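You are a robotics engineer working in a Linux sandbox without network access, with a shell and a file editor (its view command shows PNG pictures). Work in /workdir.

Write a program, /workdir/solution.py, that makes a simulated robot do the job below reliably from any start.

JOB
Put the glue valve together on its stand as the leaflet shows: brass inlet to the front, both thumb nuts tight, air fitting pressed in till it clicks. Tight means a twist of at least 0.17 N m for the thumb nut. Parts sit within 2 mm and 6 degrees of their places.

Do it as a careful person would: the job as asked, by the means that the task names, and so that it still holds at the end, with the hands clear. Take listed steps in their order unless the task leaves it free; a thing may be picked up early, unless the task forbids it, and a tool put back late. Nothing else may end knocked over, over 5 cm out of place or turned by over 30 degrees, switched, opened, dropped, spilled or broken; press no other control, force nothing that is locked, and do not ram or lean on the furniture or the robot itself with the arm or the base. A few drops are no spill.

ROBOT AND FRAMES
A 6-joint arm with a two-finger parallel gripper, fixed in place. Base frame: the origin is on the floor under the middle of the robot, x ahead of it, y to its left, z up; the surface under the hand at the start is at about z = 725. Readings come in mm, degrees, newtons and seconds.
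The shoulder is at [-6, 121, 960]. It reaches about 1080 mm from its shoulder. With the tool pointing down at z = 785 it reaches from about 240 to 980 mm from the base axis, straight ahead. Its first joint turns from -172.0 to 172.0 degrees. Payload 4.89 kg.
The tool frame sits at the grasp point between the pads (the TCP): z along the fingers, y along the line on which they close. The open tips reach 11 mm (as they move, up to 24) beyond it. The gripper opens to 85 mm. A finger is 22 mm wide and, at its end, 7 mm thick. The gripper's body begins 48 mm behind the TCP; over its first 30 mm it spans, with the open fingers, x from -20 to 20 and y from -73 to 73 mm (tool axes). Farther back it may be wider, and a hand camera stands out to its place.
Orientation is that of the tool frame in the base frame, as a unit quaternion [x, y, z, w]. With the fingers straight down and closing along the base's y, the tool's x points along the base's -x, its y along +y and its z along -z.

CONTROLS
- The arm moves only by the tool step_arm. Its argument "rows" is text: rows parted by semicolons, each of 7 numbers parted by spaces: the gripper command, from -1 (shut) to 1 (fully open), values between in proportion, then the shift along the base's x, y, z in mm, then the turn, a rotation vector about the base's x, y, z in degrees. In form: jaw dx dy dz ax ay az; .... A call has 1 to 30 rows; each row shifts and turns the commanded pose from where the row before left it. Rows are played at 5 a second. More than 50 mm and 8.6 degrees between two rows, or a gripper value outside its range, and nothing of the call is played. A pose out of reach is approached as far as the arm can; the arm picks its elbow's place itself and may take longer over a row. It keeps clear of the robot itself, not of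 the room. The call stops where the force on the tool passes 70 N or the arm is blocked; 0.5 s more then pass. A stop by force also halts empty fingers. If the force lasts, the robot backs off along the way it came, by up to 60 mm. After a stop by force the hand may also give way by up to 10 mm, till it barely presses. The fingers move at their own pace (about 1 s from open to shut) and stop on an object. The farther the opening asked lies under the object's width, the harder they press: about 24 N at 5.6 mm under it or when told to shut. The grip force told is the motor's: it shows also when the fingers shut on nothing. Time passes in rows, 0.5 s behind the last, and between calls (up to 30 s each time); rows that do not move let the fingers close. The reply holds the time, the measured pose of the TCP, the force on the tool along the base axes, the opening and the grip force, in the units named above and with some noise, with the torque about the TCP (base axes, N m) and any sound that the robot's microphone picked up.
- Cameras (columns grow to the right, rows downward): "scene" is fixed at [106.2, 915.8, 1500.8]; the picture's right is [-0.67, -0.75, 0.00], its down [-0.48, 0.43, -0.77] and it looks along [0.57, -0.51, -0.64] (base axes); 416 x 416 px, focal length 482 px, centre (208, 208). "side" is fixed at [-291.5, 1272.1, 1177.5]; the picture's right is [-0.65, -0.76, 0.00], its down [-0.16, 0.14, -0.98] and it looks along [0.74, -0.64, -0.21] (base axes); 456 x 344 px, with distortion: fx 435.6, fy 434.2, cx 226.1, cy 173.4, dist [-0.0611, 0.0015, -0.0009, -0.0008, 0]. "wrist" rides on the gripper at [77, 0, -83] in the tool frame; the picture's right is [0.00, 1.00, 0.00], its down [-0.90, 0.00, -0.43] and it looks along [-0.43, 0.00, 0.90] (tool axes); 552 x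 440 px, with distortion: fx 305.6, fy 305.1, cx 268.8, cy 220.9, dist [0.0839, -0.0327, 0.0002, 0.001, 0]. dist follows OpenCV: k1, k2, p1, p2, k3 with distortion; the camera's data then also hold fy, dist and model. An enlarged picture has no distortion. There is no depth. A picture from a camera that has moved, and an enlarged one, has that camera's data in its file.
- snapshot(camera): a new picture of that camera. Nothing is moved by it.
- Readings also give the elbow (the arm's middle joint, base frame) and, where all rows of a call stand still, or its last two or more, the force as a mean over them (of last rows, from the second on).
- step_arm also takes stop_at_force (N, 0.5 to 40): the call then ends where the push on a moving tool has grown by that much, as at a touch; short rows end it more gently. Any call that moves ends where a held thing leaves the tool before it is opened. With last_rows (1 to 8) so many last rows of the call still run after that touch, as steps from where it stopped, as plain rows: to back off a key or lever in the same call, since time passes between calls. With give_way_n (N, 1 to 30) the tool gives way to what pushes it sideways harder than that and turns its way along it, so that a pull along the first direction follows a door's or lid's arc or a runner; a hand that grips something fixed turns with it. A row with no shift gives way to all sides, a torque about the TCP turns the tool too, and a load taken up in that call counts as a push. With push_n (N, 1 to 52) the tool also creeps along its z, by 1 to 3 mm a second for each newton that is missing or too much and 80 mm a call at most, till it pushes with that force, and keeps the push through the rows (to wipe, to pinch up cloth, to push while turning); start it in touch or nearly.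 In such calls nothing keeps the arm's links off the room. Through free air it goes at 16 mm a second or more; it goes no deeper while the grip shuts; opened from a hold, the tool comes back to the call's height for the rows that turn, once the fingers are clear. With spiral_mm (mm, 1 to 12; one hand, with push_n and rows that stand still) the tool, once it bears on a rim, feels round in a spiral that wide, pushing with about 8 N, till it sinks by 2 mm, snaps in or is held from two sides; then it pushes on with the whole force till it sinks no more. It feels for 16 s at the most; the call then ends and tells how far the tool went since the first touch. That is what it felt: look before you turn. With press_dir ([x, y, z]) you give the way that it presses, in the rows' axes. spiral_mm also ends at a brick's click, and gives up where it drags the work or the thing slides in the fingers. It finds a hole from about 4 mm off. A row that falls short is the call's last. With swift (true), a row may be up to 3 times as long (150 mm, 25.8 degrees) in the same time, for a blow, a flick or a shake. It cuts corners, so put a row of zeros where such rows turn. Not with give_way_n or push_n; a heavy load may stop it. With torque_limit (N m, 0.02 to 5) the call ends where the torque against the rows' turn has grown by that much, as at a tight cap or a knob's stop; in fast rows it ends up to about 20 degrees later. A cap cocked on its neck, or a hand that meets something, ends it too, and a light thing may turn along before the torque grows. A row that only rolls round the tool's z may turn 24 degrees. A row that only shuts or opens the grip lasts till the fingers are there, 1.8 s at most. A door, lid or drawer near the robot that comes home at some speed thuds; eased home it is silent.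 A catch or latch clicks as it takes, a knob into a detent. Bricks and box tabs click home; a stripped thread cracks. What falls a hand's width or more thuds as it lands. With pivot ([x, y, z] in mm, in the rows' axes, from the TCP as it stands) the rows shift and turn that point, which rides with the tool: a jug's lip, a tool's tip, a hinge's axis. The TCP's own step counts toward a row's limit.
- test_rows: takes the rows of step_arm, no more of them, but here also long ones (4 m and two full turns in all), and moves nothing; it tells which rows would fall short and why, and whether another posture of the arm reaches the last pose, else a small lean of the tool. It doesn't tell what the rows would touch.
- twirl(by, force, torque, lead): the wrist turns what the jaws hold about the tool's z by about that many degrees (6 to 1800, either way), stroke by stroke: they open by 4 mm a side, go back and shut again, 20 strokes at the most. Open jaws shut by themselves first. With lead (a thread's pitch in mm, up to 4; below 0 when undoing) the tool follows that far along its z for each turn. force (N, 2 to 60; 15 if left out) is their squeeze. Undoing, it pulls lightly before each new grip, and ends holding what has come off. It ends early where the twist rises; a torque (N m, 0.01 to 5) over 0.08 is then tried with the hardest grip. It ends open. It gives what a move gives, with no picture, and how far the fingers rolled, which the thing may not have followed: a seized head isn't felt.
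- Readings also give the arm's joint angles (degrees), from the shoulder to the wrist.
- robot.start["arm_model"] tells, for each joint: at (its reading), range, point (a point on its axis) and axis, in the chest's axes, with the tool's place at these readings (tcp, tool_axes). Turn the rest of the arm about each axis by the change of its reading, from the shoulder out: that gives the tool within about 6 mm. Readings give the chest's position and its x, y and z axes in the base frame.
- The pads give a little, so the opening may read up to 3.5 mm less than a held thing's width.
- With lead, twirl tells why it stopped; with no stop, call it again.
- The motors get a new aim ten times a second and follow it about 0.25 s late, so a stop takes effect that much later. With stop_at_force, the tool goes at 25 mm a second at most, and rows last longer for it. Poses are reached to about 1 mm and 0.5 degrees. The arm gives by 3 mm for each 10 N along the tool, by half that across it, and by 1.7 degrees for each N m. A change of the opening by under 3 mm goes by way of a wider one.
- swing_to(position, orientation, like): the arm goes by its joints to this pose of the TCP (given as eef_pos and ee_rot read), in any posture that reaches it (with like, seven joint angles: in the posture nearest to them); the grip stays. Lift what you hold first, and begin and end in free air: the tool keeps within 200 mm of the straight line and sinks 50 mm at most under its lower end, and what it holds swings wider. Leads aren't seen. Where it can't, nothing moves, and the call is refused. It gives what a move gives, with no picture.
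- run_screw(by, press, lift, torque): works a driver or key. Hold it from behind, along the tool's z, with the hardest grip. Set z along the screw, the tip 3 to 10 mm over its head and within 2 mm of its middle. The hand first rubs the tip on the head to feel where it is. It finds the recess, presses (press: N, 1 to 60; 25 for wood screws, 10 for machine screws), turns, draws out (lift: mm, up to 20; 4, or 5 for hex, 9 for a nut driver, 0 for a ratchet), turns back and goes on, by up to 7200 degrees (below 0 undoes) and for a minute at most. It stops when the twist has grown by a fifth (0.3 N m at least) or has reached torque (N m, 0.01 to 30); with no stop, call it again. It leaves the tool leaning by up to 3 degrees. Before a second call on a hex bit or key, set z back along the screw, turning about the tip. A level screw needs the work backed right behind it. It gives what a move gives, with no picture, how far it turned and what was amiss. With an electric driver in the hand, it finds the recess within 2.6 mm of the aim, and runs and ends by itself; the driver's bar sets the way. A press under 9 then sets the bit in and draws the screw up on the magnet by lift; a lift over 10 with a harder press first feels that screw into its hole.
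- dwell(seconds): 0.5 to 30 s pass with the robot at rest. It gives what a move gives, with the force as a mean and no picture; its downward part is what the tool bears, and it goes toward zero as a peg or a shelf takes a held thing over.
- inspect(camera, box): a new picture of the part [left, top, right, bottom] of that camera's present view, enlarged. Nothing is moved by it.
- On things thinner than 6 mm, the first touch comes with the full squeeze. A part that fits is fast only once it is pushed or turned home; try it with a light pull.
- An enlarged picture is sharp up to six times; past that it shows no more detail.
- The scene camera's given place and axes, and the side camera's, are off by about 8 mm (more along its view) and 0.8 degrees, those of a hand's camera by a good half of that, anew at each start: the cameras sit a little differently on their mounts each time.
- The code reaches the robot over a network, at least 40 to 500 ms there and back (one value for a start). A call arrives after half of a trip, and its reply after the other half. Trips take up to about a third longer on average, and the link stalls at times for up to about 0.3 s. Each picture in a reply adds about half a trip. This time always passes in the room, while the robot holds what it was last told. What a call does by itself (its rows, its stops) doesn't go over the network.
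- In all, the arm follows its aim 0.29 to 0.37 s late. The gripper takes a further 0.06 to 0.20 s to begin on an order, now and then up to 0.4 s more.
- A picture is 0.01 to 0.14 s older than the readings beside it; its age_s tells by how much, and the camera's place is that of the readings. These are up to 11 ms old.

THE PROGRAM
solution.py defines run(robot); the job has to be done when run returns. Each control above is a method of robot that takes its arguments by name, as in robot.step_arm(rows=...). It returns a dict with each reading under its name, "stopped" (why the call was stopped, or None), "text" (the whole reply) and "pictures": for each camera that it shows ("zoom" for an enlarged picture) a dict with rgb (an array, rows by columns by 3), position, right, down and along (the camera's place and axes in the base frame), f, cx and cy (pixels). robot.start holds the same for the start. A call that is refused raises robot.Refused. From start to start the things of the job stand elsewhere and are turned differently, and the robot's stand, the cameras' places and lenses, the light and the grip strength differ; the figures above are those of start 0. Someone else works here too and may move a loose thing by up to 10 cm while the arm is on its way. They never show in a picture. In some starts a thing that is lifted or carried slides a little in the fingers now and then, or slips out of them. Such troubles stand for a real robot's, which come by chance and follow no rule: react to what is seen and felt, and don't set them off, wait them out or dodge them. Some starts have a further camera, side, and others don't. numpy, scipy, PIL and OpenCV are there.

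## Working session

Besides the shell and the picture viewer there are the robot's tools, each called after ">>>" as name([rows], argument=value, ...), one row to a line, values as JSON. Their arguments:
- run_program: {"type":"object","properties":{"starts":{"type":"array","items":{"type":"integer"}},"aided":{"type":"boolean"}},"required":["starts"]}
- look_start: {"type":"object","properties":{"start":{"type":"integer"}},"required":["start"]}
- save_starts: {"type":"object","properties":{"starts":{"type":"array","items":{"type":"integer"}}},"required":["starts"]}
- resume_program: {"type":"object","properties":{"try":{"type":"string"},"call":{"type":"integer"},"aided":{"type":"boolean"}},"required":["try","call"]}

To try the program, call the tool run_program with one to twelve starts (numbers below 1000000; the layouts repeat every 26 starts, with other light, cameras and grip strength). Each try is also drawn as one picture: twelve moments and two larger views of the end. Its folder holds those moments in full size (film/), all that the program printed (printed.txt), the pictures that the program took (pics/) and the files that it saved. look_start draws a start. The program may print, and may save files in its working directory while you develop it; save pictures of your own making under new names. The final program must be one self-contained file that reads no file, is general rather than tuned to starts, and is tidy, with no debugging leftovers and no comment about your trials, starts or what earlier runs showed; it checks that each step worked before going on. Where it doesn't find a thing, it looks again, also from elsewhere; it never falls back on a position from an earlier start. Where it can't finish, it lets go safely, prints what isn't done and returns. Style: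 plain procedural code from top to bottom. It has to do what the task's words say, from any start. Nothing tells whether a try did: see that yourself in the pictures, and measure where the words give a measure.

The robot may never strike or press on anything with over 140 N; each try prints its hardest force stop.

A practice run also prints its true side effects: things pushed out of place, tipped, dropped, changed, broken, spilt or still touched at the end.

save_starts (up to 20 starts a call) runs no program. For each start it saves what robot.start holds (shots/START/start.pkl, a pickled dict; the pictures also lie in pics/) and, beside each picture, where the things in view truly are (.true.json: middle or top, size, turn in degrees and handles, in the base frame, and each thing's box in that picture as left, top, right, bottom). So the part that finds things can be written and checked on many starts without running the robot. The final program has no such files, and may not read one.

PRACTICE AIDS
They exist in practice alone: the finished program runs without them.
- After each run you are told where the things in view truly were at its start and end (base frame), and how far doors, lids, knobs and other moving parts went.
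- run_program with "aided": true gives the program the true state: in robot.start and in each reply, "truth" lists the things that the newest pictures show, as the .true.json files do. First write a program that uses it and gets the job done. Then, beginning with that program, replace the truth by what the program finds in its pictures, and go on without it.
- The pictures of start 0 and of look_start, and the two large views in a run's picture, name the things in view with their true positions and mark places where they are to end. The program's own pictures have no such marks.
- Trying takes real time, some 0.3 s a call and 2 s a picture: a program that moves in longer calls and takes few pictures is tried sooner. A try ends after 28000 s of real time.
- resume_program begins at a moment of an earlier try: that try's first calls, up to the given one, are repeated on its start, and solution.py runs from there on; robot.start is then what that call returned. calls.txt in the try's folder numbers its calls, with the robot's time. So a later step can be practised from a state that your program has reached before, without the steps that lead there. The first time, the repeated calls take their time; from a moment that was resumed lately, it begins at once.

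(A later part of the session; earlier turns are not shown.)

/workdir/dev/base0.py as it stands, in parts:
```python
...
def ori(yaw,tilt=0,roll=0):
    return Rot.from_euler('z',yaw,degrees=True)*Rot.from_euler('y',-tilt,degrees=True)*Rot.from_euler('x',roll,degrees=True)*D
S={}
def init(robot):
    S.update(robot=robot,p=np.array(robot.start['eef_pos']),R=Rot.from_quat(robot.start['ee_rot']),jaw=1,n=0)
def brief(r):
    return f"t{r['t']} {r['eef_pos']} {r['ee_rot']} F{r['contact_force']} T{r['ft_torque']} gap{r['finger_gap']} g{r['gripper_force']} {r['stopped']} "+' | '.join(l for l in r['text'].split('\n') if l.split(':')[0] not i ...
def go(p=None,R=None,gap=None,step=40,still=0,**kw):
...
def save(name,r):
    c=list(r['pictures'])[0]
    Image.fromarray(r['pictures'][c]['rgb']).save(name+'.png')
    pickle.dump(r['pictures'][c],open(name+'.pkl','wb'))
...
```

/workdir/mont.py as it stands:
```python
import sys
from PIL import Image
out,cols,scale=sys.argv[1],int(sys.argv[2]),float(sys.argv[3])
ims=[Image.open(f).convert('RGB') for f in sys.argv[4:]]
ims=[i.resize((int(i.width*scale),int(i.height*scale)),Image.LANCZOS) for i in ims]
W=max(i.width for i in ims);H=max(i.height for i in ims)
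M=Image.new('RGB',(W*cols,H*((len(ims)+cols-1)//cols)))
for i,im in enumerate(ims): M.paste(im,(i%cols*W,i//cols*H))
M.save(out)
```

View /workdir/pics/a.png

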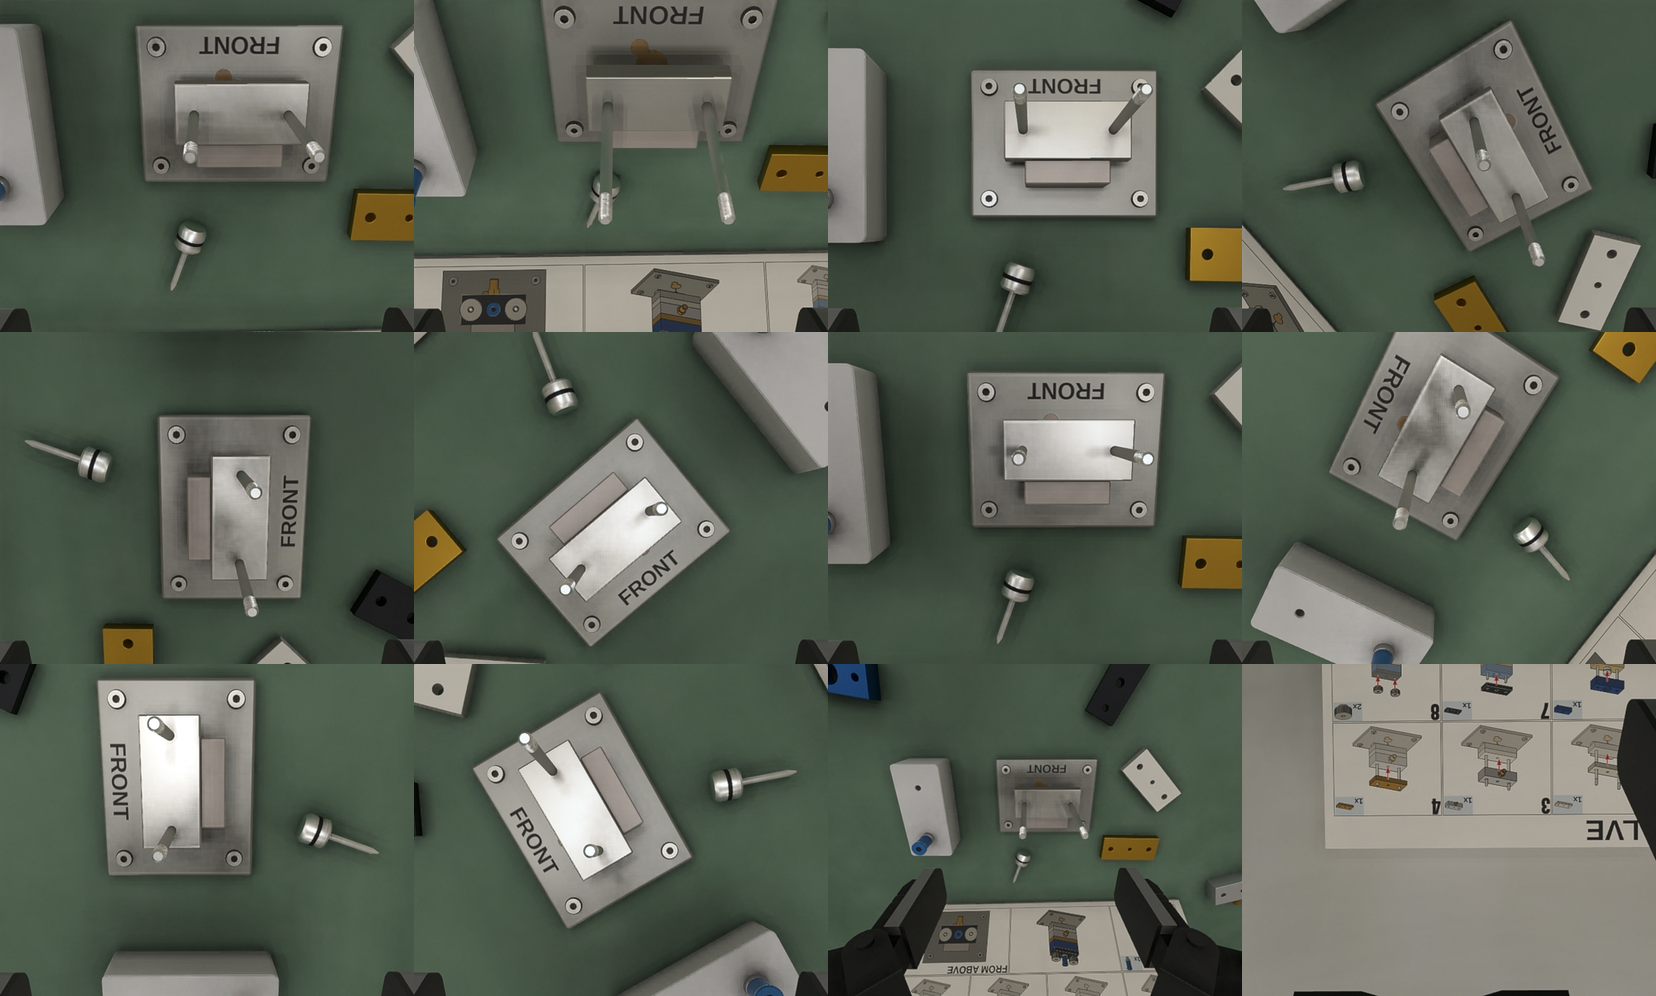

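View /workdir/pics/b.png

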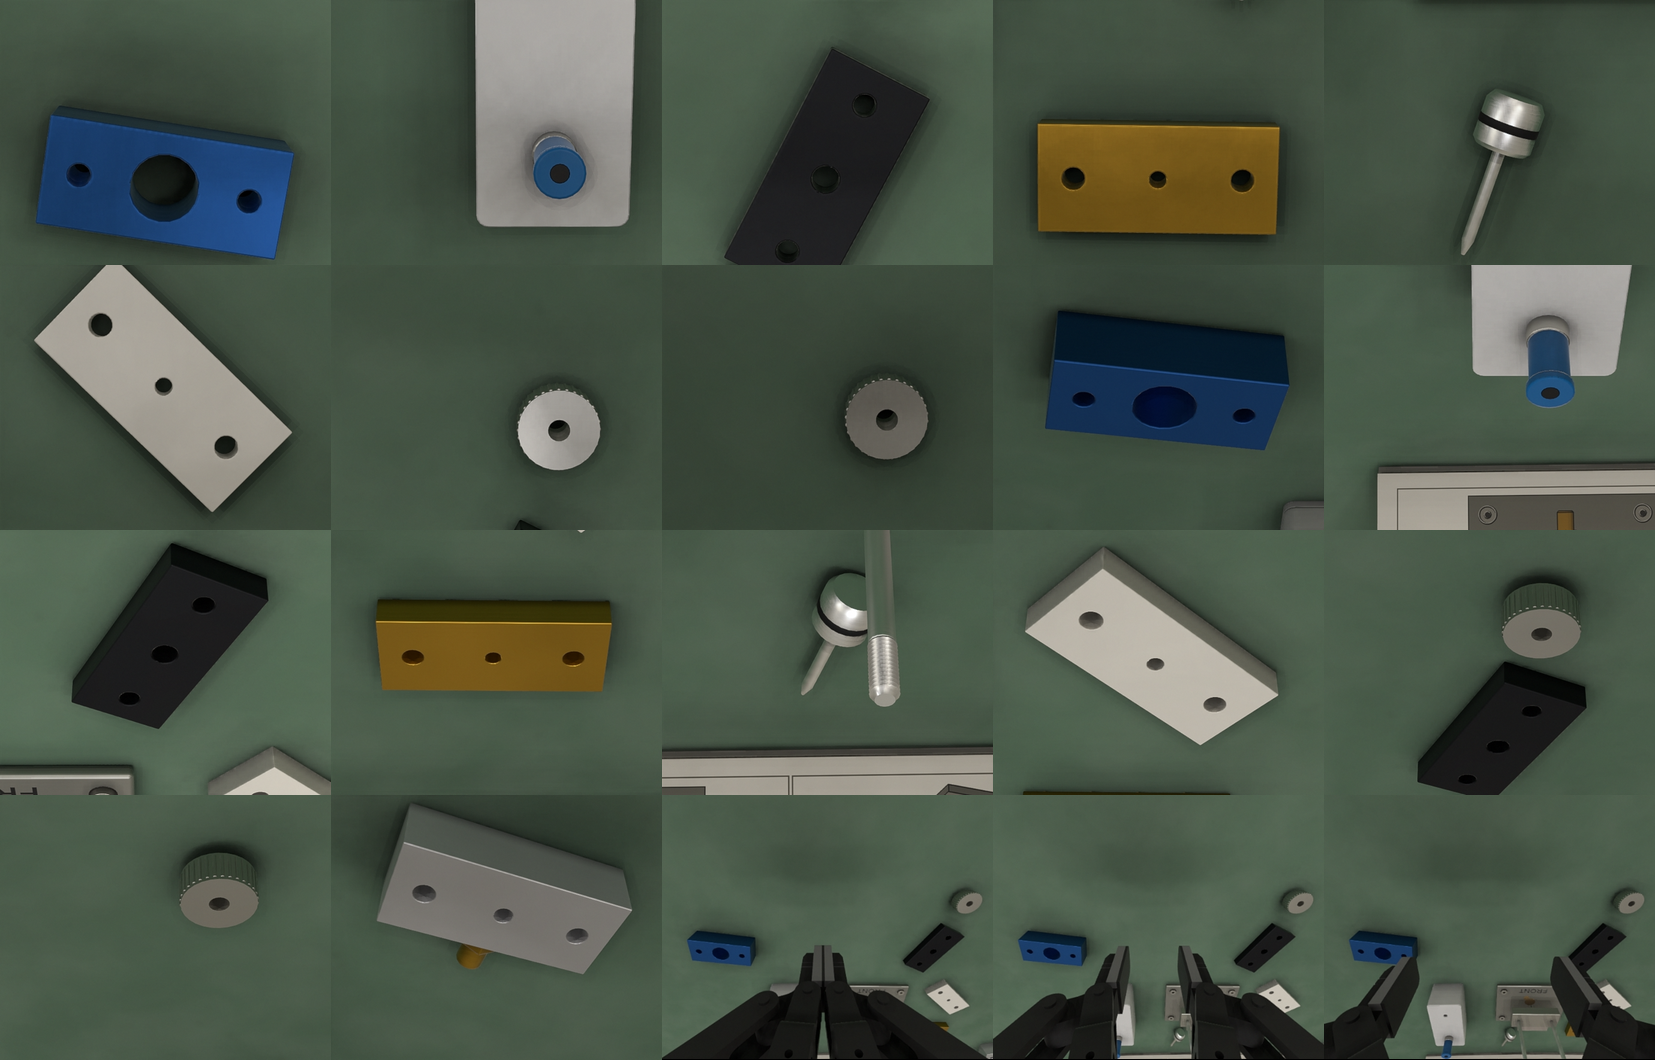

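```bash
cd /workdir; cat > dev/v0.py <<'E'
import numpy as np, pickle, cv2
from scipy.spatial.transform import Rotation as Rot
from scipy.optimize import least_squares
def load(f): return pickle.load(open(f,'rb'))
def cam(p,x=np.zeros(6)):
    A=Rot.from_matrix(np.array([p['right'],p['down'],p['along']]).T)
    return p['position']+A.apply(x[:3]),(A*Rot.from_rotvec(np.radians(x[3:6]))).as_matrix()
def proj(p,P,x=np.zeros(6)):
    c,A=cam(p,x); q=(np.array(P,float)-c)@A
    s=1+(x[6] if len(x)>6 else 0); o=x[7] if len(x)>7 else 0
    return q[...,:2]/q[...,2:]*p['f']*s+[p['cx']+o,p['cy']+o]
def back(p,uv,z,x=np.zeros(6)):
    c,A=cam(p,x); d=A@[(uv[0]-p['cx'])/p['f'],(uv[1]-p['cy'])/p['f'],1]
    return c+d*(z-c[2])/d[2]
def ortho(p,C,half,res,x=np.zeros(6),ax=np.eye(3)):
    g=np.arange(-half,half+1e-6,res)
    P=np.array(C)+g[None,:,None]*ax[0]+g[:,None,None]*ax[1]
    uv=proj(p,P,x).astype(np.float32)
    return cv2.remap(p['rgb'],uv[...,0],uv[...,1],cv2.INTER_CUBIC),P
def spot(p,C,half,x,r=2.1):
    im,P=ortho(p,C,half,.1,x); g=np.log(im.mean(2).astype(np.float32)+10)
    k=np.hypot(*np.mgrid[-32:33,-32:33])*.1
    T=(k<r)/(k<r).sum()-((k>=r)&(k<3.2))/((k>=r)&(k<3.2)).sum()
    s=cv2.filter2D(g,-1,T.astype(np.float32))
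    i,j=np.unravel_index(s.argmin(),s.shape)
    g=im.mean(2); d=np.linalg.norm(P-P[i,j],axis=2)
    lo=np.median(g[d<1.2]);hi=np.median(g[(d>2.6)&(d<3.2)])
    w=np.clip((hi*.75+lo*.25-g)/(hi-lo)*2,0,1)*(d<3)
    return (P*w[...,None]).sum((0,1))/w.sum()
E
cat > dev/ba.py <<'E'
from v0 import *
ps=[load(f'../runs/004_start0/st{i}.pkl') for i in range(10)]
P0=np.array([back(ps[0],np.array(uv)/.75,734) for uv in [(156,47),(323,47),(161,165),(311,166)]])
x=np.zeros(8)
for it,half in enumerate((10,6,5)):
    obs=[(i,k,proj(p,spot(p,P0[k],half,x),x)) for i,p in enumerate(ps) for k in range(4)]
    obs=[o for o in obs if np.isfinite(o[2]).all()]
    for n in (8,6) if it<2 else (8,7,6):
        f=lambda v:np.concatenate([proj(ps[i],v[n+3*k:n+3+3*k],v[:n])-uv for i,k,uv in obs])
        s=least_squares(f,np.r_[np.zeros(n),P0.ravel()],loss='soft_l1',f_scale=.5)
        s=least_squares(f,s.x,loss='cauchy',f_scale=.5)
        print(n,np.round(s.x[:n],4),np.median(abs(s.fun)))
    x=s.x[:n];P0=s.x[n:].reshape(-1,3)
print(P0.round(2))
for o,e in zip(obs,s.fun.reshape(-1,2)): print(o[0],o[1],e.round(2),end='; ')
print(ps[0]['f'])
np.save('x0.npy',x)
E
cd dev; python3 ba.py
```

```text
8 [-8.45400e-01  4.34390e+00 -1.11885e+01 -1.63000e-02  3.39000e-01
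 -2.70700e-01 -1.50000e-03 -1.65320e+00] 0.1142248499506735
6 [ -0.7305   4.7136 -12.6477  -0.1191   0.4661  -0.2989] 0.12561810481415137
8 [-7.8530e-01  3.9251e+00 -9.6677e+00 -4.2000e-02  3.4690e-01 -2.8460e-01
  1.2000e-03 -1.4771e+00] 0.11554823844886641
6 [ -0.6663   4.3442 -10.1584  -0.1171   0.459   -0.313 ] 0.1431169672325865
8 [-8.5640e-01  4.2000e+00 -9.7146e+00  1.2000e-03  3.3850e-01 -2.8290e-01
 -1.7000e-03 -1.7268e+00] 0.11339341337180997
7 [-7.5140e-01  4.4850e+00 -1.1336e+01 -1.1340e-01  4.7420e-01 -3.1700e-01
  1.4000e-03] 0.125515642765194
6 [ -0.7381   4.5853 -11.2763  -0.1062   0.4715  -0.3136] 0.12931059583331717
[[633.58 339.06 731.43]
 [632.7  439.15 731.2 ]
 [707.63 339.67 731.48]
 [706.83 439.81 731.09]]
0 0 [-0.48  0.49]; 0 1 [-0.8   0.28]; 0 2 [-0.53  0.19]; 0 3 [-0.7   0.13]; 1 0 [-0.04 -0.1 ]; 1 1 [-0.   -0.06]; 1 2 [ 0.18 -0.09]; 1 3 [ 0.21 -0.01]; 2 0 [-0.04 -0.08]; 2 1 [0.13 1.03]; 2 2 [-0.05 -0.1 ]; 2 3 [-0.18 -0.05]; 3 0 [-0.16 -0.1 ]; 3 1 [-0.08 -0.09]; 3 2 [-0.24 -0.15]; 3 3 [-0.2  -0.14]; 4 0 [0.25 0.28]; 4 1 [0.35 0.12]; 4 2 [0.18 0.23]; 4 3 [0.17 0.11]; 5 0 [0.2  0.05]; 5 1 [0.38 0.09]; 5 2 [0.25 0.07]; 5 3 [0.24 0.05]; 6 0 [ 0.03 -0.  ]; 6 1 [-0.05  0.04]; 6 2 [-0.06  0.04]; 6 3 [-0.01  0.06]; 7 0 [ 0.13 -0.01]; 7 2 [0.11 0.01]; 7 3 [ 0.01 -0.06]; 8 0 [ 0.15 -0.03]; 8 1 [0.06 0.03]; 8 2 [0.19 0.01]; 8 3 [ 0.21 -0.  ]; 9 0 [-0.23 -0.36]; 9 1 [-0.46 -0.35]; 9 2 [-0.21 -0.36]; 9 3 [-0.24 -0.44]; 641.9/workdir/dev/v0.py:28: RuntimeWarning: divide by zero encountered in divide
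  w=np.clip((hi*.75+lo*.25-g)/(hi-lo)*2,0,1)*(d<3)
/workdir/dev/v0.py:28: RuntimeWarning: invalid value encountered in divide
  w=np.clip((hi*.75+lo*.25-g)/(hi-lo)*2,0,1)*(d<3)
```

```bash
cd /workdir; cat dev/base0.py > solution.py; cat >> solution.py <<'E'
def run(robot):
    init(robot)
    go([670,390,880],ori(0),still=2)
    for d in ([.2,0,0],[-.2,0,0],[0,.2,0],[0,-.2,0],[0,0,-.2],[0,0,.2]):
        for i in range(12): go(S['p']+d)
    print('---- closed loop')
    rng=np.random.default_rng(0)
    for k in range(4):
        T=np.array([670,390,880])+rng.normal(size=3)*[10,10,3]
        r=go(T)
        for i in range(6):
            r=go(S['p']+(T-r['eef_pos'])); print('   err',np.round(T-r['eef_pos'],2))
    print('---- descend')
    go([670,390,900])
    for i in range(12): go(S['p']+[0,0,-2])
    go([640,390,880],still=3)
    save('c0',robot.snapshot(camera='wrist'))
    for i,b in enumerate([[0,0,552,440],[140,100,400,320],[170,130,290,230],[180,140,260,210]]):
        save(f'c{i+1}',robot.inspect(camera='wrist',box=b))
    go([500,330,880],gap=34);go([500,330,760],still=2)
    go([500,330,740],step=1,stop_at_force=3)
    print(brief(robot.dwell(seconds=1)))
    for i in range(6): go(S['p']+[0,0,.5],still=3)
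    go([400,600,950],ori(50),still=2)
    for g in (85,50,34,19):
      go(gap=g,still=5)
      for c in ('side',):
        p=robot.start['pictures'][c]; q=np.array([p['right'],p['down'],p['along']])@(S['p']+[0,0,60]-p['position']); u=p['cx']+p['f']*q[0]/q[2]; v=p['cy']+p['f']*q[1]/q[2];h=p['f']*95/q[2]
        save(f'g{g}{c}',robot.inspect(camera=c,box=[int(u-h*1.3),int(v-h),int(u+h*1.3),int(v+h)]))
    go(R=ori(-44),still=2)
    for g in (85,50,34,19):
      go(gap=g,still=5)
      save(f'h{g}{c}',robot.inspect(camera=c,box=[int(u-h*1.3),int(v-h),int(u+h*1.3),int(v+h)]))
    save('hall',robot.inspect(camera=c,box=[int(u-h*3),int(max(0,v-h*3.5)),int(u+h*3),int(v+h)]))
    print(robot.test_rows(rows='1 500 200 -200 0 0 0'))
    print(robot.test_rows(rows='1 100 -200 -100 0 0 0'))
E
```

```text
(no output)
```

>>> run_program(starts=[0], aided=true)

```text
start 0: the program ran to its end; ended at 163 s after 151 calls; force stops 0; side effects: none; picture: runs/006_start0/film.png
truly, at the start (base frame, mm): seat plate middle [651.0, 517.0, 730.0], turned 46.0 degrees; glue chamber middle [816.0, 680.0, 735.0], turned 109.0 degrees; gland plate middle [744.0, 506.0, 730.0], turned 89.0 degrees; air cylinder middle [543.0, 177.0, 736.0], turned -99.0 degrees; cylinder cover middle [550.0, 462.0, 730.0], turned 153.0 degrees; piston needle middle [775.0, 354.0, 734.0], turned -109.0 degrees; thumb nut middle [638.0, 665.0, 733.0], turned -37.0 degrees; thumb nut middle [475.0, 475.0, 733.0], turned -33.0 degrees; air fitting middle [710.0, 250.0, 774.0], turned 0.0 degrees
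truly, at the end (base frame, mm): seat plate middle [651.0, 517.0, 730.0], turned 46.0 degrees; glue chamber middle [816.0, 680.0, 735.0], turned 109.0 degrees; gland plate middle [744.0, 506.0, 730.0], turned 89.0 degrees; air cylinder middle [543.0, 177.0, 736.0], turned -99.0 degrees; cylinder cover middle [550.0, 462.0, 730.0], turned 153.0 degrees; piston needle middle [775.0, 354.0, 734.0], turned -109.0 degrees; thumb nut middle [638.0, 665.0, 733.0], turned -37.0 degrees; thumb nut middle [475.0, 475.0, 733.0], turned -33.0 degrees; air fitting middle [710.0, 250.0, 774.0], turned 0.0 degrees
, 'centre': [816.0, 680.0, 735.0], 'size': [74.0, 52.0, 20.0], 'yaw': 109.0, 'tilt': 0, 'foot_top_z': [725.0, 745.0]}, {'name': 'gland plate', 'centre': [744.0, 506.0, 730.0], 'size': [74.0, 34.0, 10.0], 'yaw': 89.0, 'tilt': 0, 'foot_top_z': [725.0, 735.0]}, {'name': 'air cylinder', 'centre': [543.0, 177.0, 736.0], 'size': [74.0, 34.0, 22.0], 'yaw': -99.0, 'tilt': 0, 'foot_top_z': [725.0, 747.0]}, {'name': 'cylinder cover', 'centre': [550.0, 462.0, 730.0], 'size': [74.0, 34.0, 10.0], 'yaw': 153.0, 'tilt': 0, 'foot_top_z': [725.0, 735.0]}, {'name': 'piston needle', 'centre': [775.0, 354.0, 734.0], 'size': [19.0, 19.0, 53.0], 'yaw': -109.0, 'tilt': 90, 'foot_top_z': [725.0, 744.0]}, {'name': 'thumb nut', 'centre': [638.0, 665.0, 733.0], 'size': [25.0, 25.0, 16.0], 'yaw': -37.0, 'tilt': 0, 'foot_top_z': [725.0, 741.0]}, {'name': 'thumb nut', 'centre': [475.0, 475.0, 733.0], 'size': [25.0, 25.0, 16.0], 'yaw': -33.0, 'tilt': 0, 'foot_top_z': [725.0, 741.0]}, {'name': 'air fitting', 'centre': [710.0, 250.0, 774.0], 'size': [16.0, 16.0, 36.0], 'yaw': 0.0, 'tilt': 0, 'foot_top_z': [756.0, 792.0]}], 'pictures': {}}
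{'stopped': None, 'text': 'every row is in reach', 'every row is in reach': '', 'truth': [{'name': 'seat plate', 'centre': [651.0, 517.0, 730.0], 'size': [74.0, 34.0, 10.0], 'yaw': 46.0, 'tilt': 0, 'foot_top_z': [725.0, 735.0]}, {'name': 'glue chamber', 'centre': [816.0, 680.0, 735.0], 'size': [74.0, 52.0, 20.0], 'yaw': 109.0, 'tilt': 0, 'foot_top_z': [725.0, 745.0]}, {'name': 'gland plate', 'centre': [744.0, 506.0, 730.0], 'size': [74.0, 34.0, 10.0], 'yaw': 89.0, 'tilt': 0, 'foot_top_z': [725.0, 735.0]}, {'name': 'air cylinder', 'centre': [543.0, 177.0, 736.0], 'size': [74.0, 34.0, 22.0], 'yaw': -99.0, 'tilt': 0, 'foot_top_z': [725.0, 747.0]}, {'name': 'cylinder cover', 'centre': [550.0, 462.0, 730.0], 'size': [74.0, 34.0, 10.0], 'yaw': 153.0, 'tilt': 0, 'foot_top_z': [725.0, 735.0]}, {'name': 'piston needle', 'centre': [775.0, 354.0, 734.0], 'size': [19.0, 19.0, 53.0], 'yaw': -109.0, 'tilt': 90, 'foot_top_z': [725.0, 744.0]}, {'name': 'thumb nut', 'centre': [638.0, 665.0, 733.0], 'size': [25.0, 25.0, 16.0], 'yaw': -37.0, 'tilt': 0, 'foot_top_z': [725.0, 741.0]}, {'name': 'thumb nut', 'centre': [475.0, 475.0, 733.0], 'size': [25.0, 25.0, 16.0], 'yaw': -33.0, 'tilt': 0, 'foot_top_z': [725.0, 741.0]}, {'name': 'air fitting', 'centre': [710.0, 250.0, 774.0], 'size': [16.0, 16.0, 36.0], 'yaw': 0.0, 'tilt': 0, 'foot_top_z': [756.0, 792.0]}], 'pictures': {}}
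```

```bash
cd /workdir; python3 - <<'E'
import re,numpy as np
L=open('runs/006_start0/printed.txt').read().split('\n')
out=[]
for l in L:
    m=re.match(r'go \[(.*?)\] t\S+ \[(.*?)\] \[(.*?)\]',l)
    if m:
        c=np.array(m[1].split(),float);e=np.array(m[2].split(','),float)
        out.append('%.1f,%.1f,%.1f'%tuple(e-c))
        if 'mean' in l and c[2]<760 or c[2]<745: out.append(l[:250]+'\n')
    elif 'err' in l: out[-1]=l.strip()
    else: out.append('\n'+l[:400]+'\n')
print(out[0])
for i in range(6): print(' '.join(out[1+12*i:13+12*i]))
print(' '.join(out[73:]))
E
cd runs/006_start0; python3 ../../mont.py ../../pics/a.png 3 1.2 g85side.png g50side.png g19side.png h85side.png h50side.png h19side.png hall.png c3.png c4.png
```

```text
0.6,-2.0,0.0
0.8,-1.2,0.4 0.7,-1.3,0.6 0.4,-1.3,0.5 0.2,-1.3,0.6 0.0,-1.3,0.6 -0.2,-1.3,0.6 -0.3,-0.2,0.5 0.1,-0.7,0.4 -0.1,-0.7,0.4 -0.3,-0.7,0.4 0.2,0.0,0.4 0.1,-0.1,0.5
0.3,-0.1,0.4 0.5,-0.1,0.4 0.7,-0.1,0.4 0.4,-1.2,0.5 0.6,-1.1,0.5 -0.3,-0.1,0.4 0.0,-0.2,0.4 0.1,-0.2,0.4 0.3,-0.2,0.4 0.5,-0.2,0.4 0.7,-0.1,0.4 -0.2,-0.2,0.4
-0.1,-0.5,0.3 -0.1,-0.7,0.4 -0.1,-0.9,0.4 0.6,-0.4,0.4 0.6,-0.6,0.4 0.6,-0.8,0.4 0.6,-1.0,0.4 -0.3,-0.6,0.1 -0.3,-0.8,0.1 -0.3,-1.0,0.1 -0.3,-1.2,0.1 -0.3,-1.4,0.1
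0.6,-0.4,0.4 0.6,-0.2,0.3 0.6,0.0,0.3 -0.1,-0.4,0.2 -0.1,-0.1,0.1 -0.1,0.1,0.2 -0.1,0.3,0.2 0.6,-0.2,0.2 0.6,0.0,0.2 -0.2,-0.5,-0.1 0.4,0.5,0.2 0.0,0.0,0.0
0.0,0.0,0.2 0.0,0.0,0.4 0.0,0.0,0.6 0.0,0.0,0.8 0.5,-0.8,1.0 0.5,-0.8,1.2 0.2,-1.4,0.8 0.2,-1.2,1.1 0.1,-1.0,0.1 0.1,-1.0,0.3 0.1,-1.0,0.5 0.1,-1.0,0.7
0.1,-1.0,0.5 0.1,-1.0,0.3 -0.2,-1.1,1.0 0.7,-0.4,0.9 0.7,-0.4,0.6 0.0,-1.2,0.3 0.0,-1.1,0.1 0.0,-1.1,-0.1 0.0,-0.9,0.8 0.0,-0.9,0.6 0.7,-0.1,0.4 0.7,-0.2,0.2

---- closed loop
 0.0,0.3,0.3 err [-0.14  0.78 -0.48] err [ 0.76 -0.12 -0.08] err [-0.74 -0.22 -0.28] err [-0.84 -0.32  0.82] err [ 0.66 -0.32 -0.08] err [-0.04  0.48 -0.18] -0.1,0.2,-0.2 err [ 0.25 -0.26  0.28] err [-0.55  0.54 -0.82] err [-0.45  0.54 -0.82] err [ 0.25 -0.16  0.28] err [ 0.25 -0.06  0.38] err [ 0.25 -0.06  0.28] 0.0,-1.1,0.2 err [-0.36  0.07 -0.31] err [-0.46  0.07 -0.21] err [ 0.14 -0.53  0.79] err [ 0.34 -0.43 -0.21] err [ 0.94  0.17 -0.11] err [-0.36 -0.13 -0.11] 0.4,-0.4,1.3 err [-0.15  0.37  0.02] err [-0.15  0.37  0.02] err [ 0.95 -0.73  1.02] err [ 0.45 -0.03 -0.18] err [ 0.45 -0.03 -0.08] err [-1.15 -0.13 -0.18] 
---- descend
 -1.3,-1.2,0.1 -0.7,-0.5,0.0 -0.5,-0.6,0.1 -0.3,-0.5,0.1 -0.5,-0.3,0.3 -0.7,-0.7,0.1 -0.4,-0.4,0.0 -1.3,-1.1,-0.4 -1.0,-1.0,-0.6 -1.0,-1.0,-0.5 -0.5,-0.2,-0.5 -0.8,-0.5,-0.2 -0.7,-0.3,-0.2 0.3,-0.6,-0.6 -1.2,-0.6,0.3 0.6,1.1,-0.7 0.2,0.4,8.1 go [500. 330. 740.] t122.7 [500.2, 330.4, 748.1] [0.0, 1.0, 0.001, 0.001] F[0.3, -0.1, -1.1] T[-0.01, -0.03, 0.02] gap34.2 g0.1 stopped in row 15: the force on the tool changed by as much as was asked; the commanded pose now lies on the row's line, a
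 
t124.3 [500.2, 330.4, 748.1] [0.0, 1.0, 0.001, 0.001] F[0.0, 0.2, 0.4] T[-0.03, -0.01, -0.02] gap34.2 g0.1 None mean force: [-0.02, -0.02, 0.18]
 -0.8,-0.9,-0.4 go [500.2 330.4 748.6] t125.9 [499.4, 329.5, 748.2] [0.0, 1.0, 0.001, 0.001] F[0.2, -0.2, 0.1] T[0.01, 0.0, 0.0] gap34.2 g0.0 None mean force: [-0.02, 0.07, -0.01]
 -0.9,-1.0,0.1 go [500.2 330.4 749.1] t127.4 [499.3, 329.4, 749.2] [0.0, 1.0, 0.001, 0.001] F[0.3, -0.4, 1.0] T[-0.01, 0.03, 0.02] gap34.2 g0.1 None mean force: [-0.1, 0.09, -0.13]
 -0.9,-1.0,-0.5 go [500.2 330.4 749.6] t129.0 [499.3, 329.4, 749.1] [0.0, 1.0, 0.001, 0.001] F[-0.7, 0.0, 0.7] T[-0.01, 0.05, -0.02] gap34.2 g0.1 None mean force: [-0.12, 0.1, 0.08]
 -0.7,-1.0,0.3 go [500.2 330.4 750.1] t130.6 [499.5, 329.4, 750.4] [0.0, 1.0, 0.001, 0.001] F[-0.1, 0.3, 0.2] T[-0.01, 0.02, 0.01] gap34.2 g0.0 None mean force: [-0.03, 0.01, -0.06]
 -0.7,-1.0,-0.3 go [500.2 330.4 750.6] t132.4 [499.5, 329.4, 750.3] [0.0, 1.0, 0.001, 0.001] F[-0.5, 0.4, 0.2] T[0.0, -0.02, 0.03] gap34.2 g0.1 None mean force: [-0.14, -0.07, 0.28]
 -1.0,-0.8,-0.3 go [500.2 330.4 751.1] t133.9 [499.2, 329.6, 750.8] [0.0, 1.0, 0.001, 0.001] F[-0.1, -0.2, -0.7] T[0.02, -0.02, 0.02] gap34.2 g0.1 None mean force: [-0.11, 0.16, -0.03]
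 0.7,0.9,0.1 0.8,0.9,0.2 0.8,0.9,0.2 0.8,0.9,0.2 0.8,0.9,0.2 0.1,-0.4,0.2 0.1,-0.4,0.3 0.1,-0.4,0.3 0.1,-0.4,0.3 0.1,-0.4,0.3 
{'stopped': None, 'text': 'would fall short: row 1 (row 1: joint 3 at its end (1 is at the shoulder); short by 283.0 mm and 0.0 degrees; no clear posture reaches the last pose from here)', 'would fall short': 'row 1 (row 1: joint 3 at its end (1 is at the shoulder); short by 283.0 mm and 0.0 degrees; no clear posture reaches the last pose from here)', 'truth': [{'name': 'seat plate', 'centre': [65
 
{'stopped': None, 'text': 'every row is in reach', 'every row is in reach': '', 'truth': [{'name': 'seat plate', 'centre': [651.0, 517.0, 730.0], 'size': [74.0, 34.0, 10.0], 'yaw': 46.0, 'tilt': 0, 'foot_top_z': [725.0, 735.0]}, {'name': 'glue chamber', 'centre': [816.0, 680.0, 735.0], 'size': [74.0, 52.0, 20.0], 'yaw': 109.0, 'tilt': 0, 'foot_top_z': [725.0, 745.0]}, {'name': 'gland plate', 'cent
 
```

View /workdir/pics/a.png

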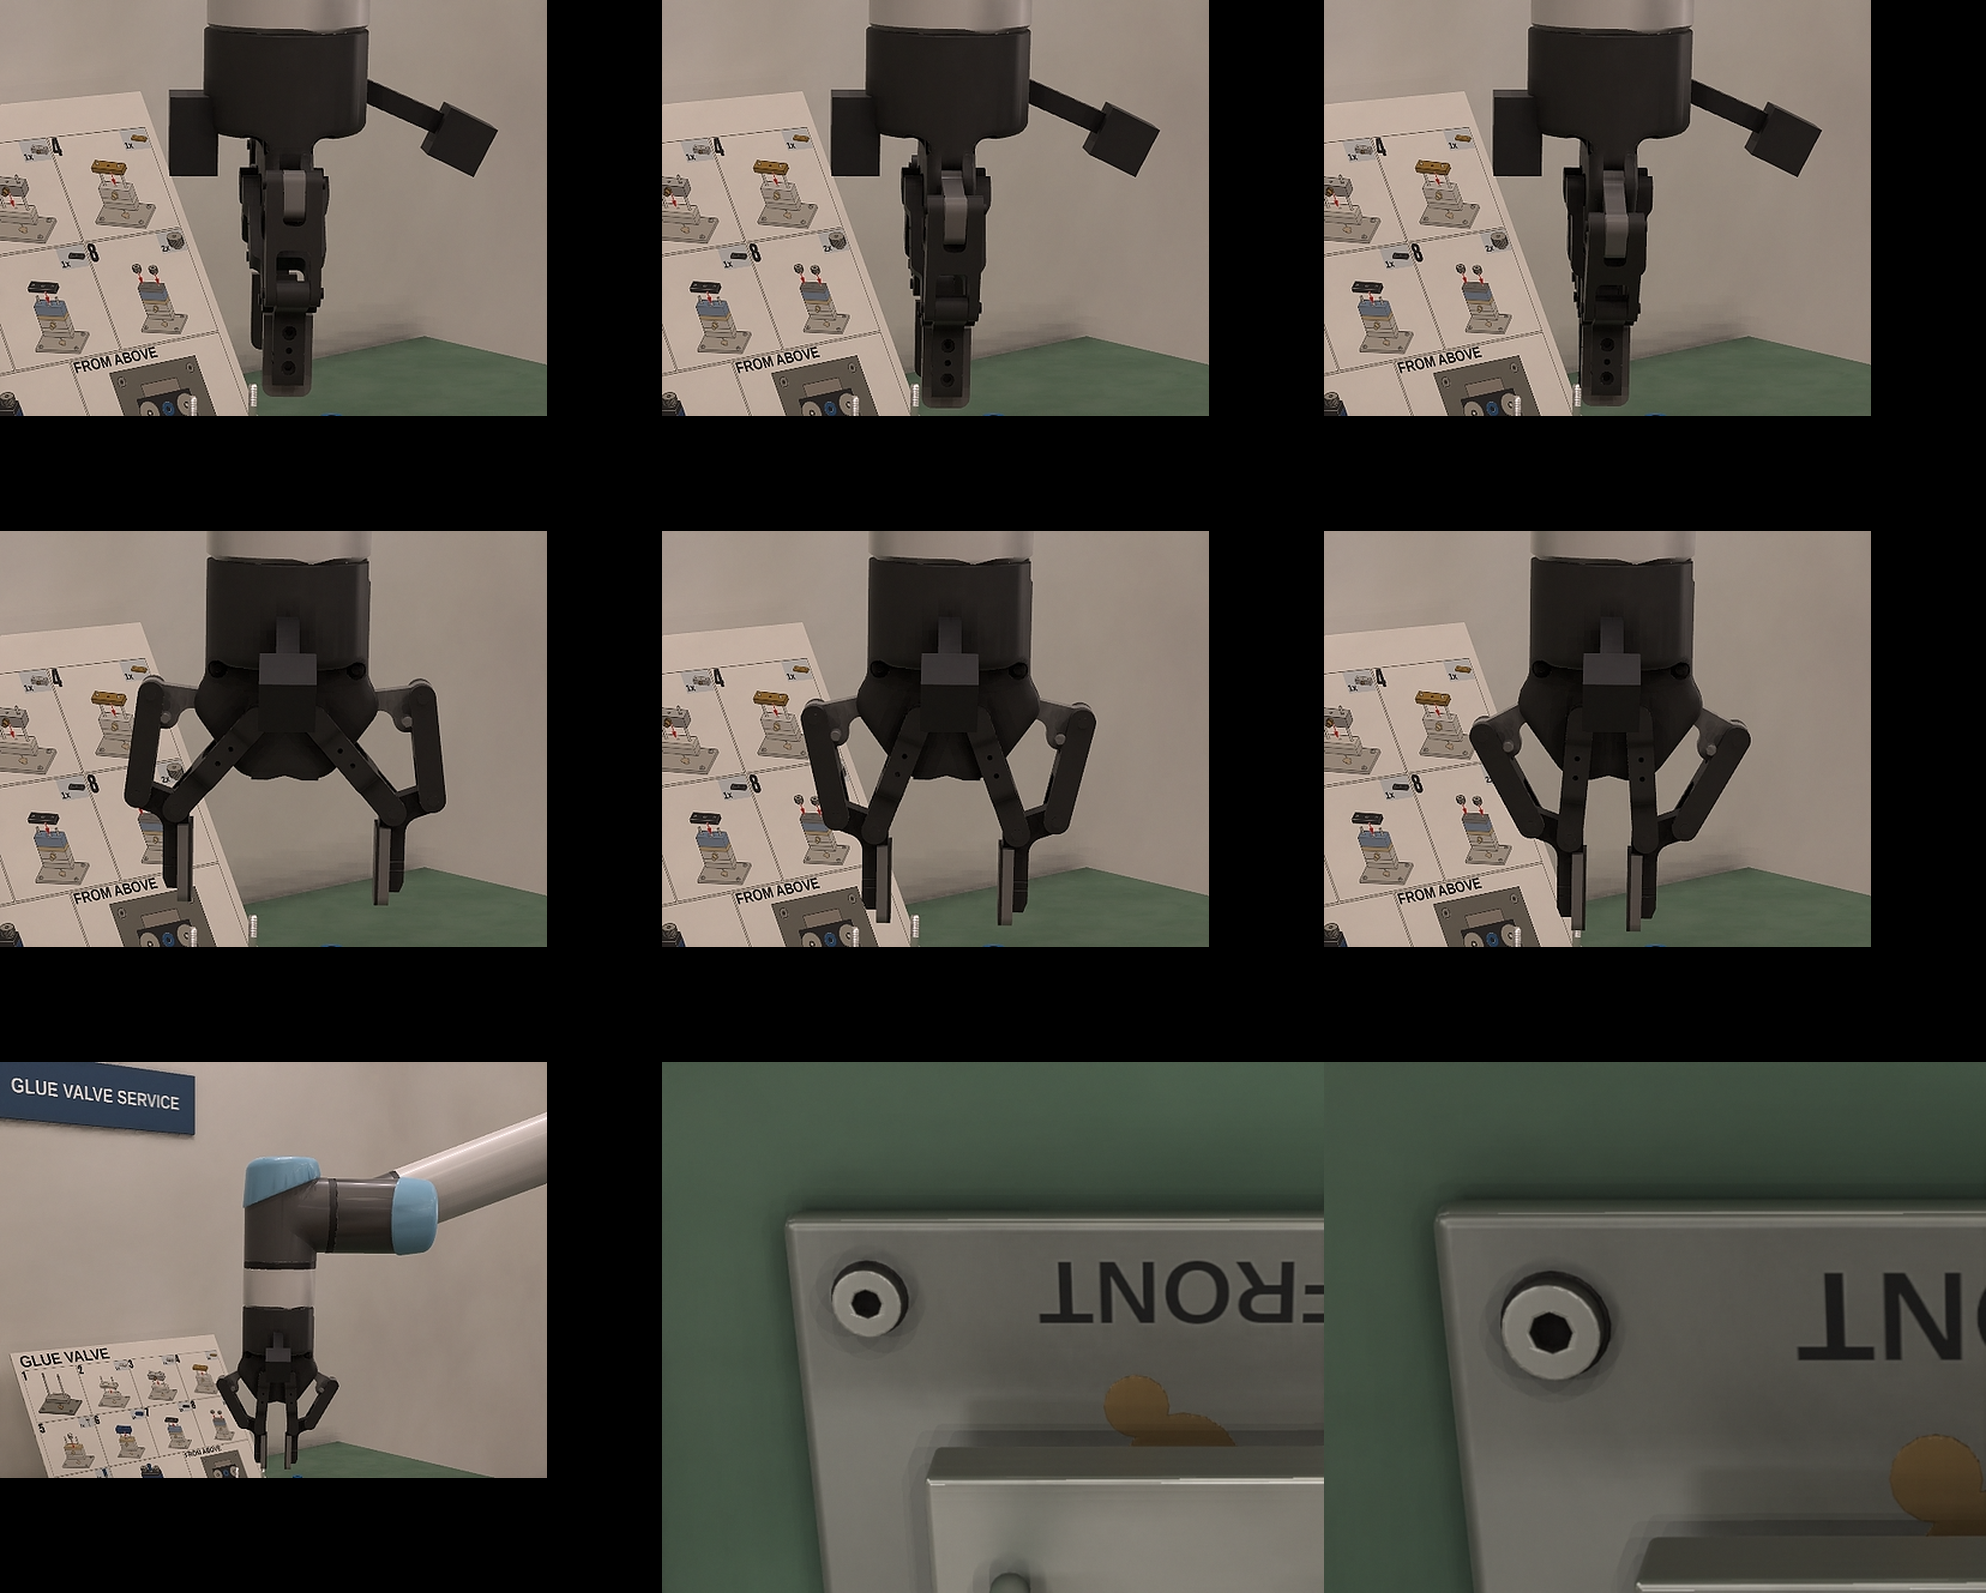

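```bash
cd /workdir/dev; cat > ba2.py <<'E'
from v0 import *
x=np.load('x0.npy')
for i in range(1,5):
    p=load(f'../runs/006_start0/c{i}.pkl')
    q=load(f'../runs/006_start0/c4.pkl')
    for k in ('position','right','down','along'): print(p[k],end=' '); p[k]=q[k]
    print(p['f'],p['cx'],p['cy'],p['rgb'].shape,spot(p,[633.5,339,731.4],6,x).round(2))
# joint calibration with more marks
ps=[load(f'../runs/004_start0/st{i}.pkl') for i in range(10)]+[load(f'../runs/006_start0/c{i}.pkl') for i in (2,3,4)]+[load(f'../runs/003_start0/{n}.pkl') for n in ('stand_z','leaf0','leaf1')]
for p in ps: p['cx']-=.5;p['cy']-=.5
P0=np.array([[633.58,339.06,731.43],[632.7,439.15,731.2],[707.63,339.67,731.48],[706.83,439.81,731.09]])
def inside(p,P):
    u=proj(p,P,x); return 15<u[0]<537 and 15<u[1]<428
for it in range(2):
    obs=[(i,k,proj(p,spot(p,P0[k],6,x),x)) for i,p in enumerate(ps) for k in range(4) if inside(p,P0[k])]
    obs=[o for o in obs if np.isfinite(o[2]).all()]
    for n in (8,7,6):
        f=lambda v:np.concatenate([(proj(ps[i],v[n+3*k:n+3+3*k],v[:n])-uv)*640/ps[i]['f'] for i,k,uv in obs])
        s=least_squares(f,np.r_[np.zeros(n),P0.ravel()],loss='soft_l1',f_scale=.5)
        s=least_squares(f,s.x,loss='cauchy',f_scale=.5)
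        print(n,np.round(s.x[:n],4),np.median(abs(s.fun)))
    x=s.x[:n];P0=s.x[n:].reshape(-1,3)
print(P0.round(2)); np.save('x1.npy',x)
for o,e in zip(obs,s.fun.reshape(-1,2)): print(o[0],o[1],e.round(2),end='; ')
E
python3 ba2.py 2>&1 | grep -v Warn
```

```text
[562.4 388.6 961.8] [-4.0e-04  1.0e+00 -1.4e-03] [0.9029 0.001  0.4298] [ 0.4298 -0.0011 -0.9029] 317.2 270.5 222.3 (443, 552, 3) [636.68 338.21 731.4 ]
[562.4 388.6 961.7] [-4.0e-04  1.0e+00 -1.4e-03] [0.9029 0.001  0.4298] [ 0.4298 -0.0011 -0.9029] 620.6 273.9 242.9 (443, 552, 3) [636.9  338.27 731.4 ]
[562.4 388.6 961.7] [-4.0e-04  1.0e+00 -1.4e-03] [0.9029 0.001  0.4298] [ 0.4298 -0.0011 -0.9029] 1360.2 447.0 402.1 (443, 552, 3) [636.98 338.35 731.4 ]
[562.4 388.6 961.7] [-4.0e-04  1.0e+00 -1.4e-03] [0.9029 0.001  0.4298] [ 0.4298 -0.0011 -0.9029] 1941.1 583.9 511.9 (443, 552, 3) [636.99 338.35 731.4 ]
Traceback (most recent call last):
  File "/workdir/dev/ba2.py", line 10, in <module>
    for p in ps: p['cx']-=.5;p['cy']-=.5
                 ~^^^^^^
KeyError: 'cx'
```

```bash
cd /workdir/dev; sed -i "s#load(f'../runs/003_start0/{n}.pkl')#load(f'../runs/003_start0/{n}.pkl')['pictures']['zoom']#" ba2.py; python3 ba2.py 2>&1 | grep -v Warn | tail -n +5
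```

```text
8 [-1.0612  2.1054 -0.7231 -0.1695  0.3807  0.0431  0.     -0.6004] 0.16237315965654758
7 [-1.0548e+00  1.9116e+00 -5.8030e-01 -2.5770e-01  4.2340e-01  8.8600e-02
 -6.0000e-04] 0.1741122931570508
6 [-1.0618  1.949  -0.7141 -0.2496  0.4246  0.088 ] 0.1682512391522928
8 [-9.1440e-01  2.2028e+00 -5.7560e-01 -1.4600e-01  3.4810e-01  6.7000e-02
  1.0000e-04 -6.0280e-01] 0.17272757587047696
7 [-8.7180e-01  2.0257e+00 -4.9580e-01 -2.2990e-01  3.8270e-01  1.2180e-01
 -1.0000e-04] 0.1758585050181533
6 [-0.8734  2.0347 -0.5271 -0.228   0.383   0.1218] 0.17575782011579166
[[635.55 340.7  733.2 ]
 [635.46 436.84 733.02]
 [706.63 340.77 733.46]
 [706.56 436.86 733.34]]
0 0 [-0.53  0.62]; 0 1 [-0.7   0.45]; 0 2 [-0.59  0.33]; 0 3 [-0.7   0.28]; 1 0 [-0.23 -0.  ]; 1 1 [-0.06 -0.07]; 1 2 [-0.25  0.1 ]; 1 3 [-0.19  0.1 ]; 2 0 [0.27 0.02]; 2 1 [10.76 -6.05]; 2 2 [ 0.3  -0.06]; 2 3 [ 0.28 -0.12]; 3 0 [-0.14 -0.03]; 3 1 [-0.22 -0.12]; 3 2 [-0.23  0.02]; 3 3 [-0.19 -0.02]; 4 0 [0.31 0.36]; 4 1 [0.29 0.16]; 4 2 [0.26 0.4 ]; 4 3 [0.27 0.31]; 5 0 [0.23 0.1 ]; 5 1 [0.35 0.09]; 5 2 [0.3  0.14]; 5 3 [0.26 0.21]; 6 0 [0.09 0.02]; 6 1 [0.18 0.08]; 6 2 [0.03 0.05]; 6 3 [0.17 0.05]; 7 0 [ 0.02 -0.  ]; 7 2 [ 0.01 -0.01]; 7 3 [0.05 0.04]; 8 0 [ 0.19 -0.08]; 8 1 [ 0.06 -0.13]; 8 2 [ 0.18 -0.03]; 8 3 [ 0.22 -0.11]; 9 0 [ 0.06 -0.49]; 9 1 [-0.23 -0.54]; 9 2 [ 0.01 -0.48]; 9 3 [-0.12 -0.75]; 10 0 [-0.18 -0.27]; 10 1 [-0.12 -0.45]; 10 2 [-0.17 -0.18]; 10 3 [-0.13 -0.31]; 11 0 [-0.13 -0.19]; 12 0 [-0.07 -0.14]; 13 0 [0.31 0.39]; 13 1 [-0.01  0.24]; 13 2 [0.26 0.09]; 13 3 [-0.04  0.05]; 14 2 [-0.69 -0.38]; 15 3 [-0.62 -0.16]; 
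```

```bash
cd /workdir/dev; cat > meas.py <<'E'
from v0 import *
from PIL import Image
x=np.load('x1.npy')
def L(f):
    p=load('../runs/'+f+'.pkl'); p=p['pictures']['zoom'] if 'pictures' in p else p
    p['cx']-=.5;p['cy']-=.5; return p
def tri(obs):
    return least_squares(lambda P:np.concatenate([proj(p,P,x)-uv for p,uv in obs]),[670,390,760.]).x.round(1)
def grid(p,C,half,ax=np.eye(3),step=5,size=500,x=x):
    res=2*half/size
    im,P=ortho(p,C,half,res,x,np.array(ax,float)); im=np.ascontiguousarray(np.clip(im[:size,:size]*1.3,0,255).astype(np.uint8))
    for a in np.arange(-(half//step)*step,half,step):
        k=int(round((a+half)/res))
        for b in np.arange(-(half//step)*step,half,step):
            cv2.circle(im,(k,int(round((b+half)/res))),1,(255,0,0) if a*b else (255,255,0),-1)
        if a%(2*step)==0:
          cv2.putText(im,'%g'%a,(k-8,12),0,.4,(255,255,0));cv2.putText(im,'%g'%a,(0,k+4),0,.4,(255,255,0))
    return im
def sheet(ims,cols,name='../pics/a.png'):
    ims=list(ims)
    while len(ims)%cols: ims.append(ims[0]*0)
    Image.fromarray(np.vstack([np.hstack(ims[i:i+cols]) for i in range(0,len(ims),cols)])).save(name)
st=[L(f'004_start0/st{i}') for i in range(10)]
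if __name__=='__main__':
    m=lambda i,u,v:(st[i],np.array([u-414*(i%4),v-332*(i//4)])/.75)
    print('tips',tri([m(6,1019,458),m(2,1019,88.5),m(5,566,590),m(9,593,851)]),tri([m(6,1148,459),m(2,1147,88.5),m(5,662,509),m(9,524,738)]))
    print('body',tri([m(1,587,79),m(2,1005,101),m(8,139,847)]),tri([m(1,731,78),m(2,1131,101),m(8,138,715)]),tri([m(2,1005,159),m(8,199,847),m(4,211,457)]))
    print('post',tri([m(2,1026,182),m(8,223,826),m(1,614,149)]))
    print('hole',tri([m(7,1299.5,612.5),(L('003_start0/leaf0'),np.array([(1324-1241.5)/1.2,(1062-977)/1.2]))]))
    a=np.radians(-19)
    sheet([grid(st[6],[671,388.8,731],65,step=10),grid(L('003_start0/leaf1'),[671,388.8,800],60,[[0,1,0],[0,0,-1]]),grid(L('003_start0/leaf1'),[671,414.8,835],12,[[0,1,0],[0,0,-1]],step=1),
      grid(L('004_start0/piston_needle775_a'),[775,354,734.5],30,[[np.cos(a),np.sin(a),0],[-np.sin(a),np.cos(a),0]],step=2),
      grid(L('004_start0/gland_plate744_a'),[744,506,735],40,step=2),grid(L('003_start0/leaf0'),[710,250,776],24,[[.47,.883,0],[0,0,-1]],step=2)],3)
E
python3 meas.py
```

```text
tips [665.  377.  795.2] [670.8 397.1 872.8]
body [651.4 353.  761.9] [651.9 425.2 760.2] [685.1 352.5 757.6]
post [698.6 365.3 759.9]
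hole [648.5 249.6 765.2]
```

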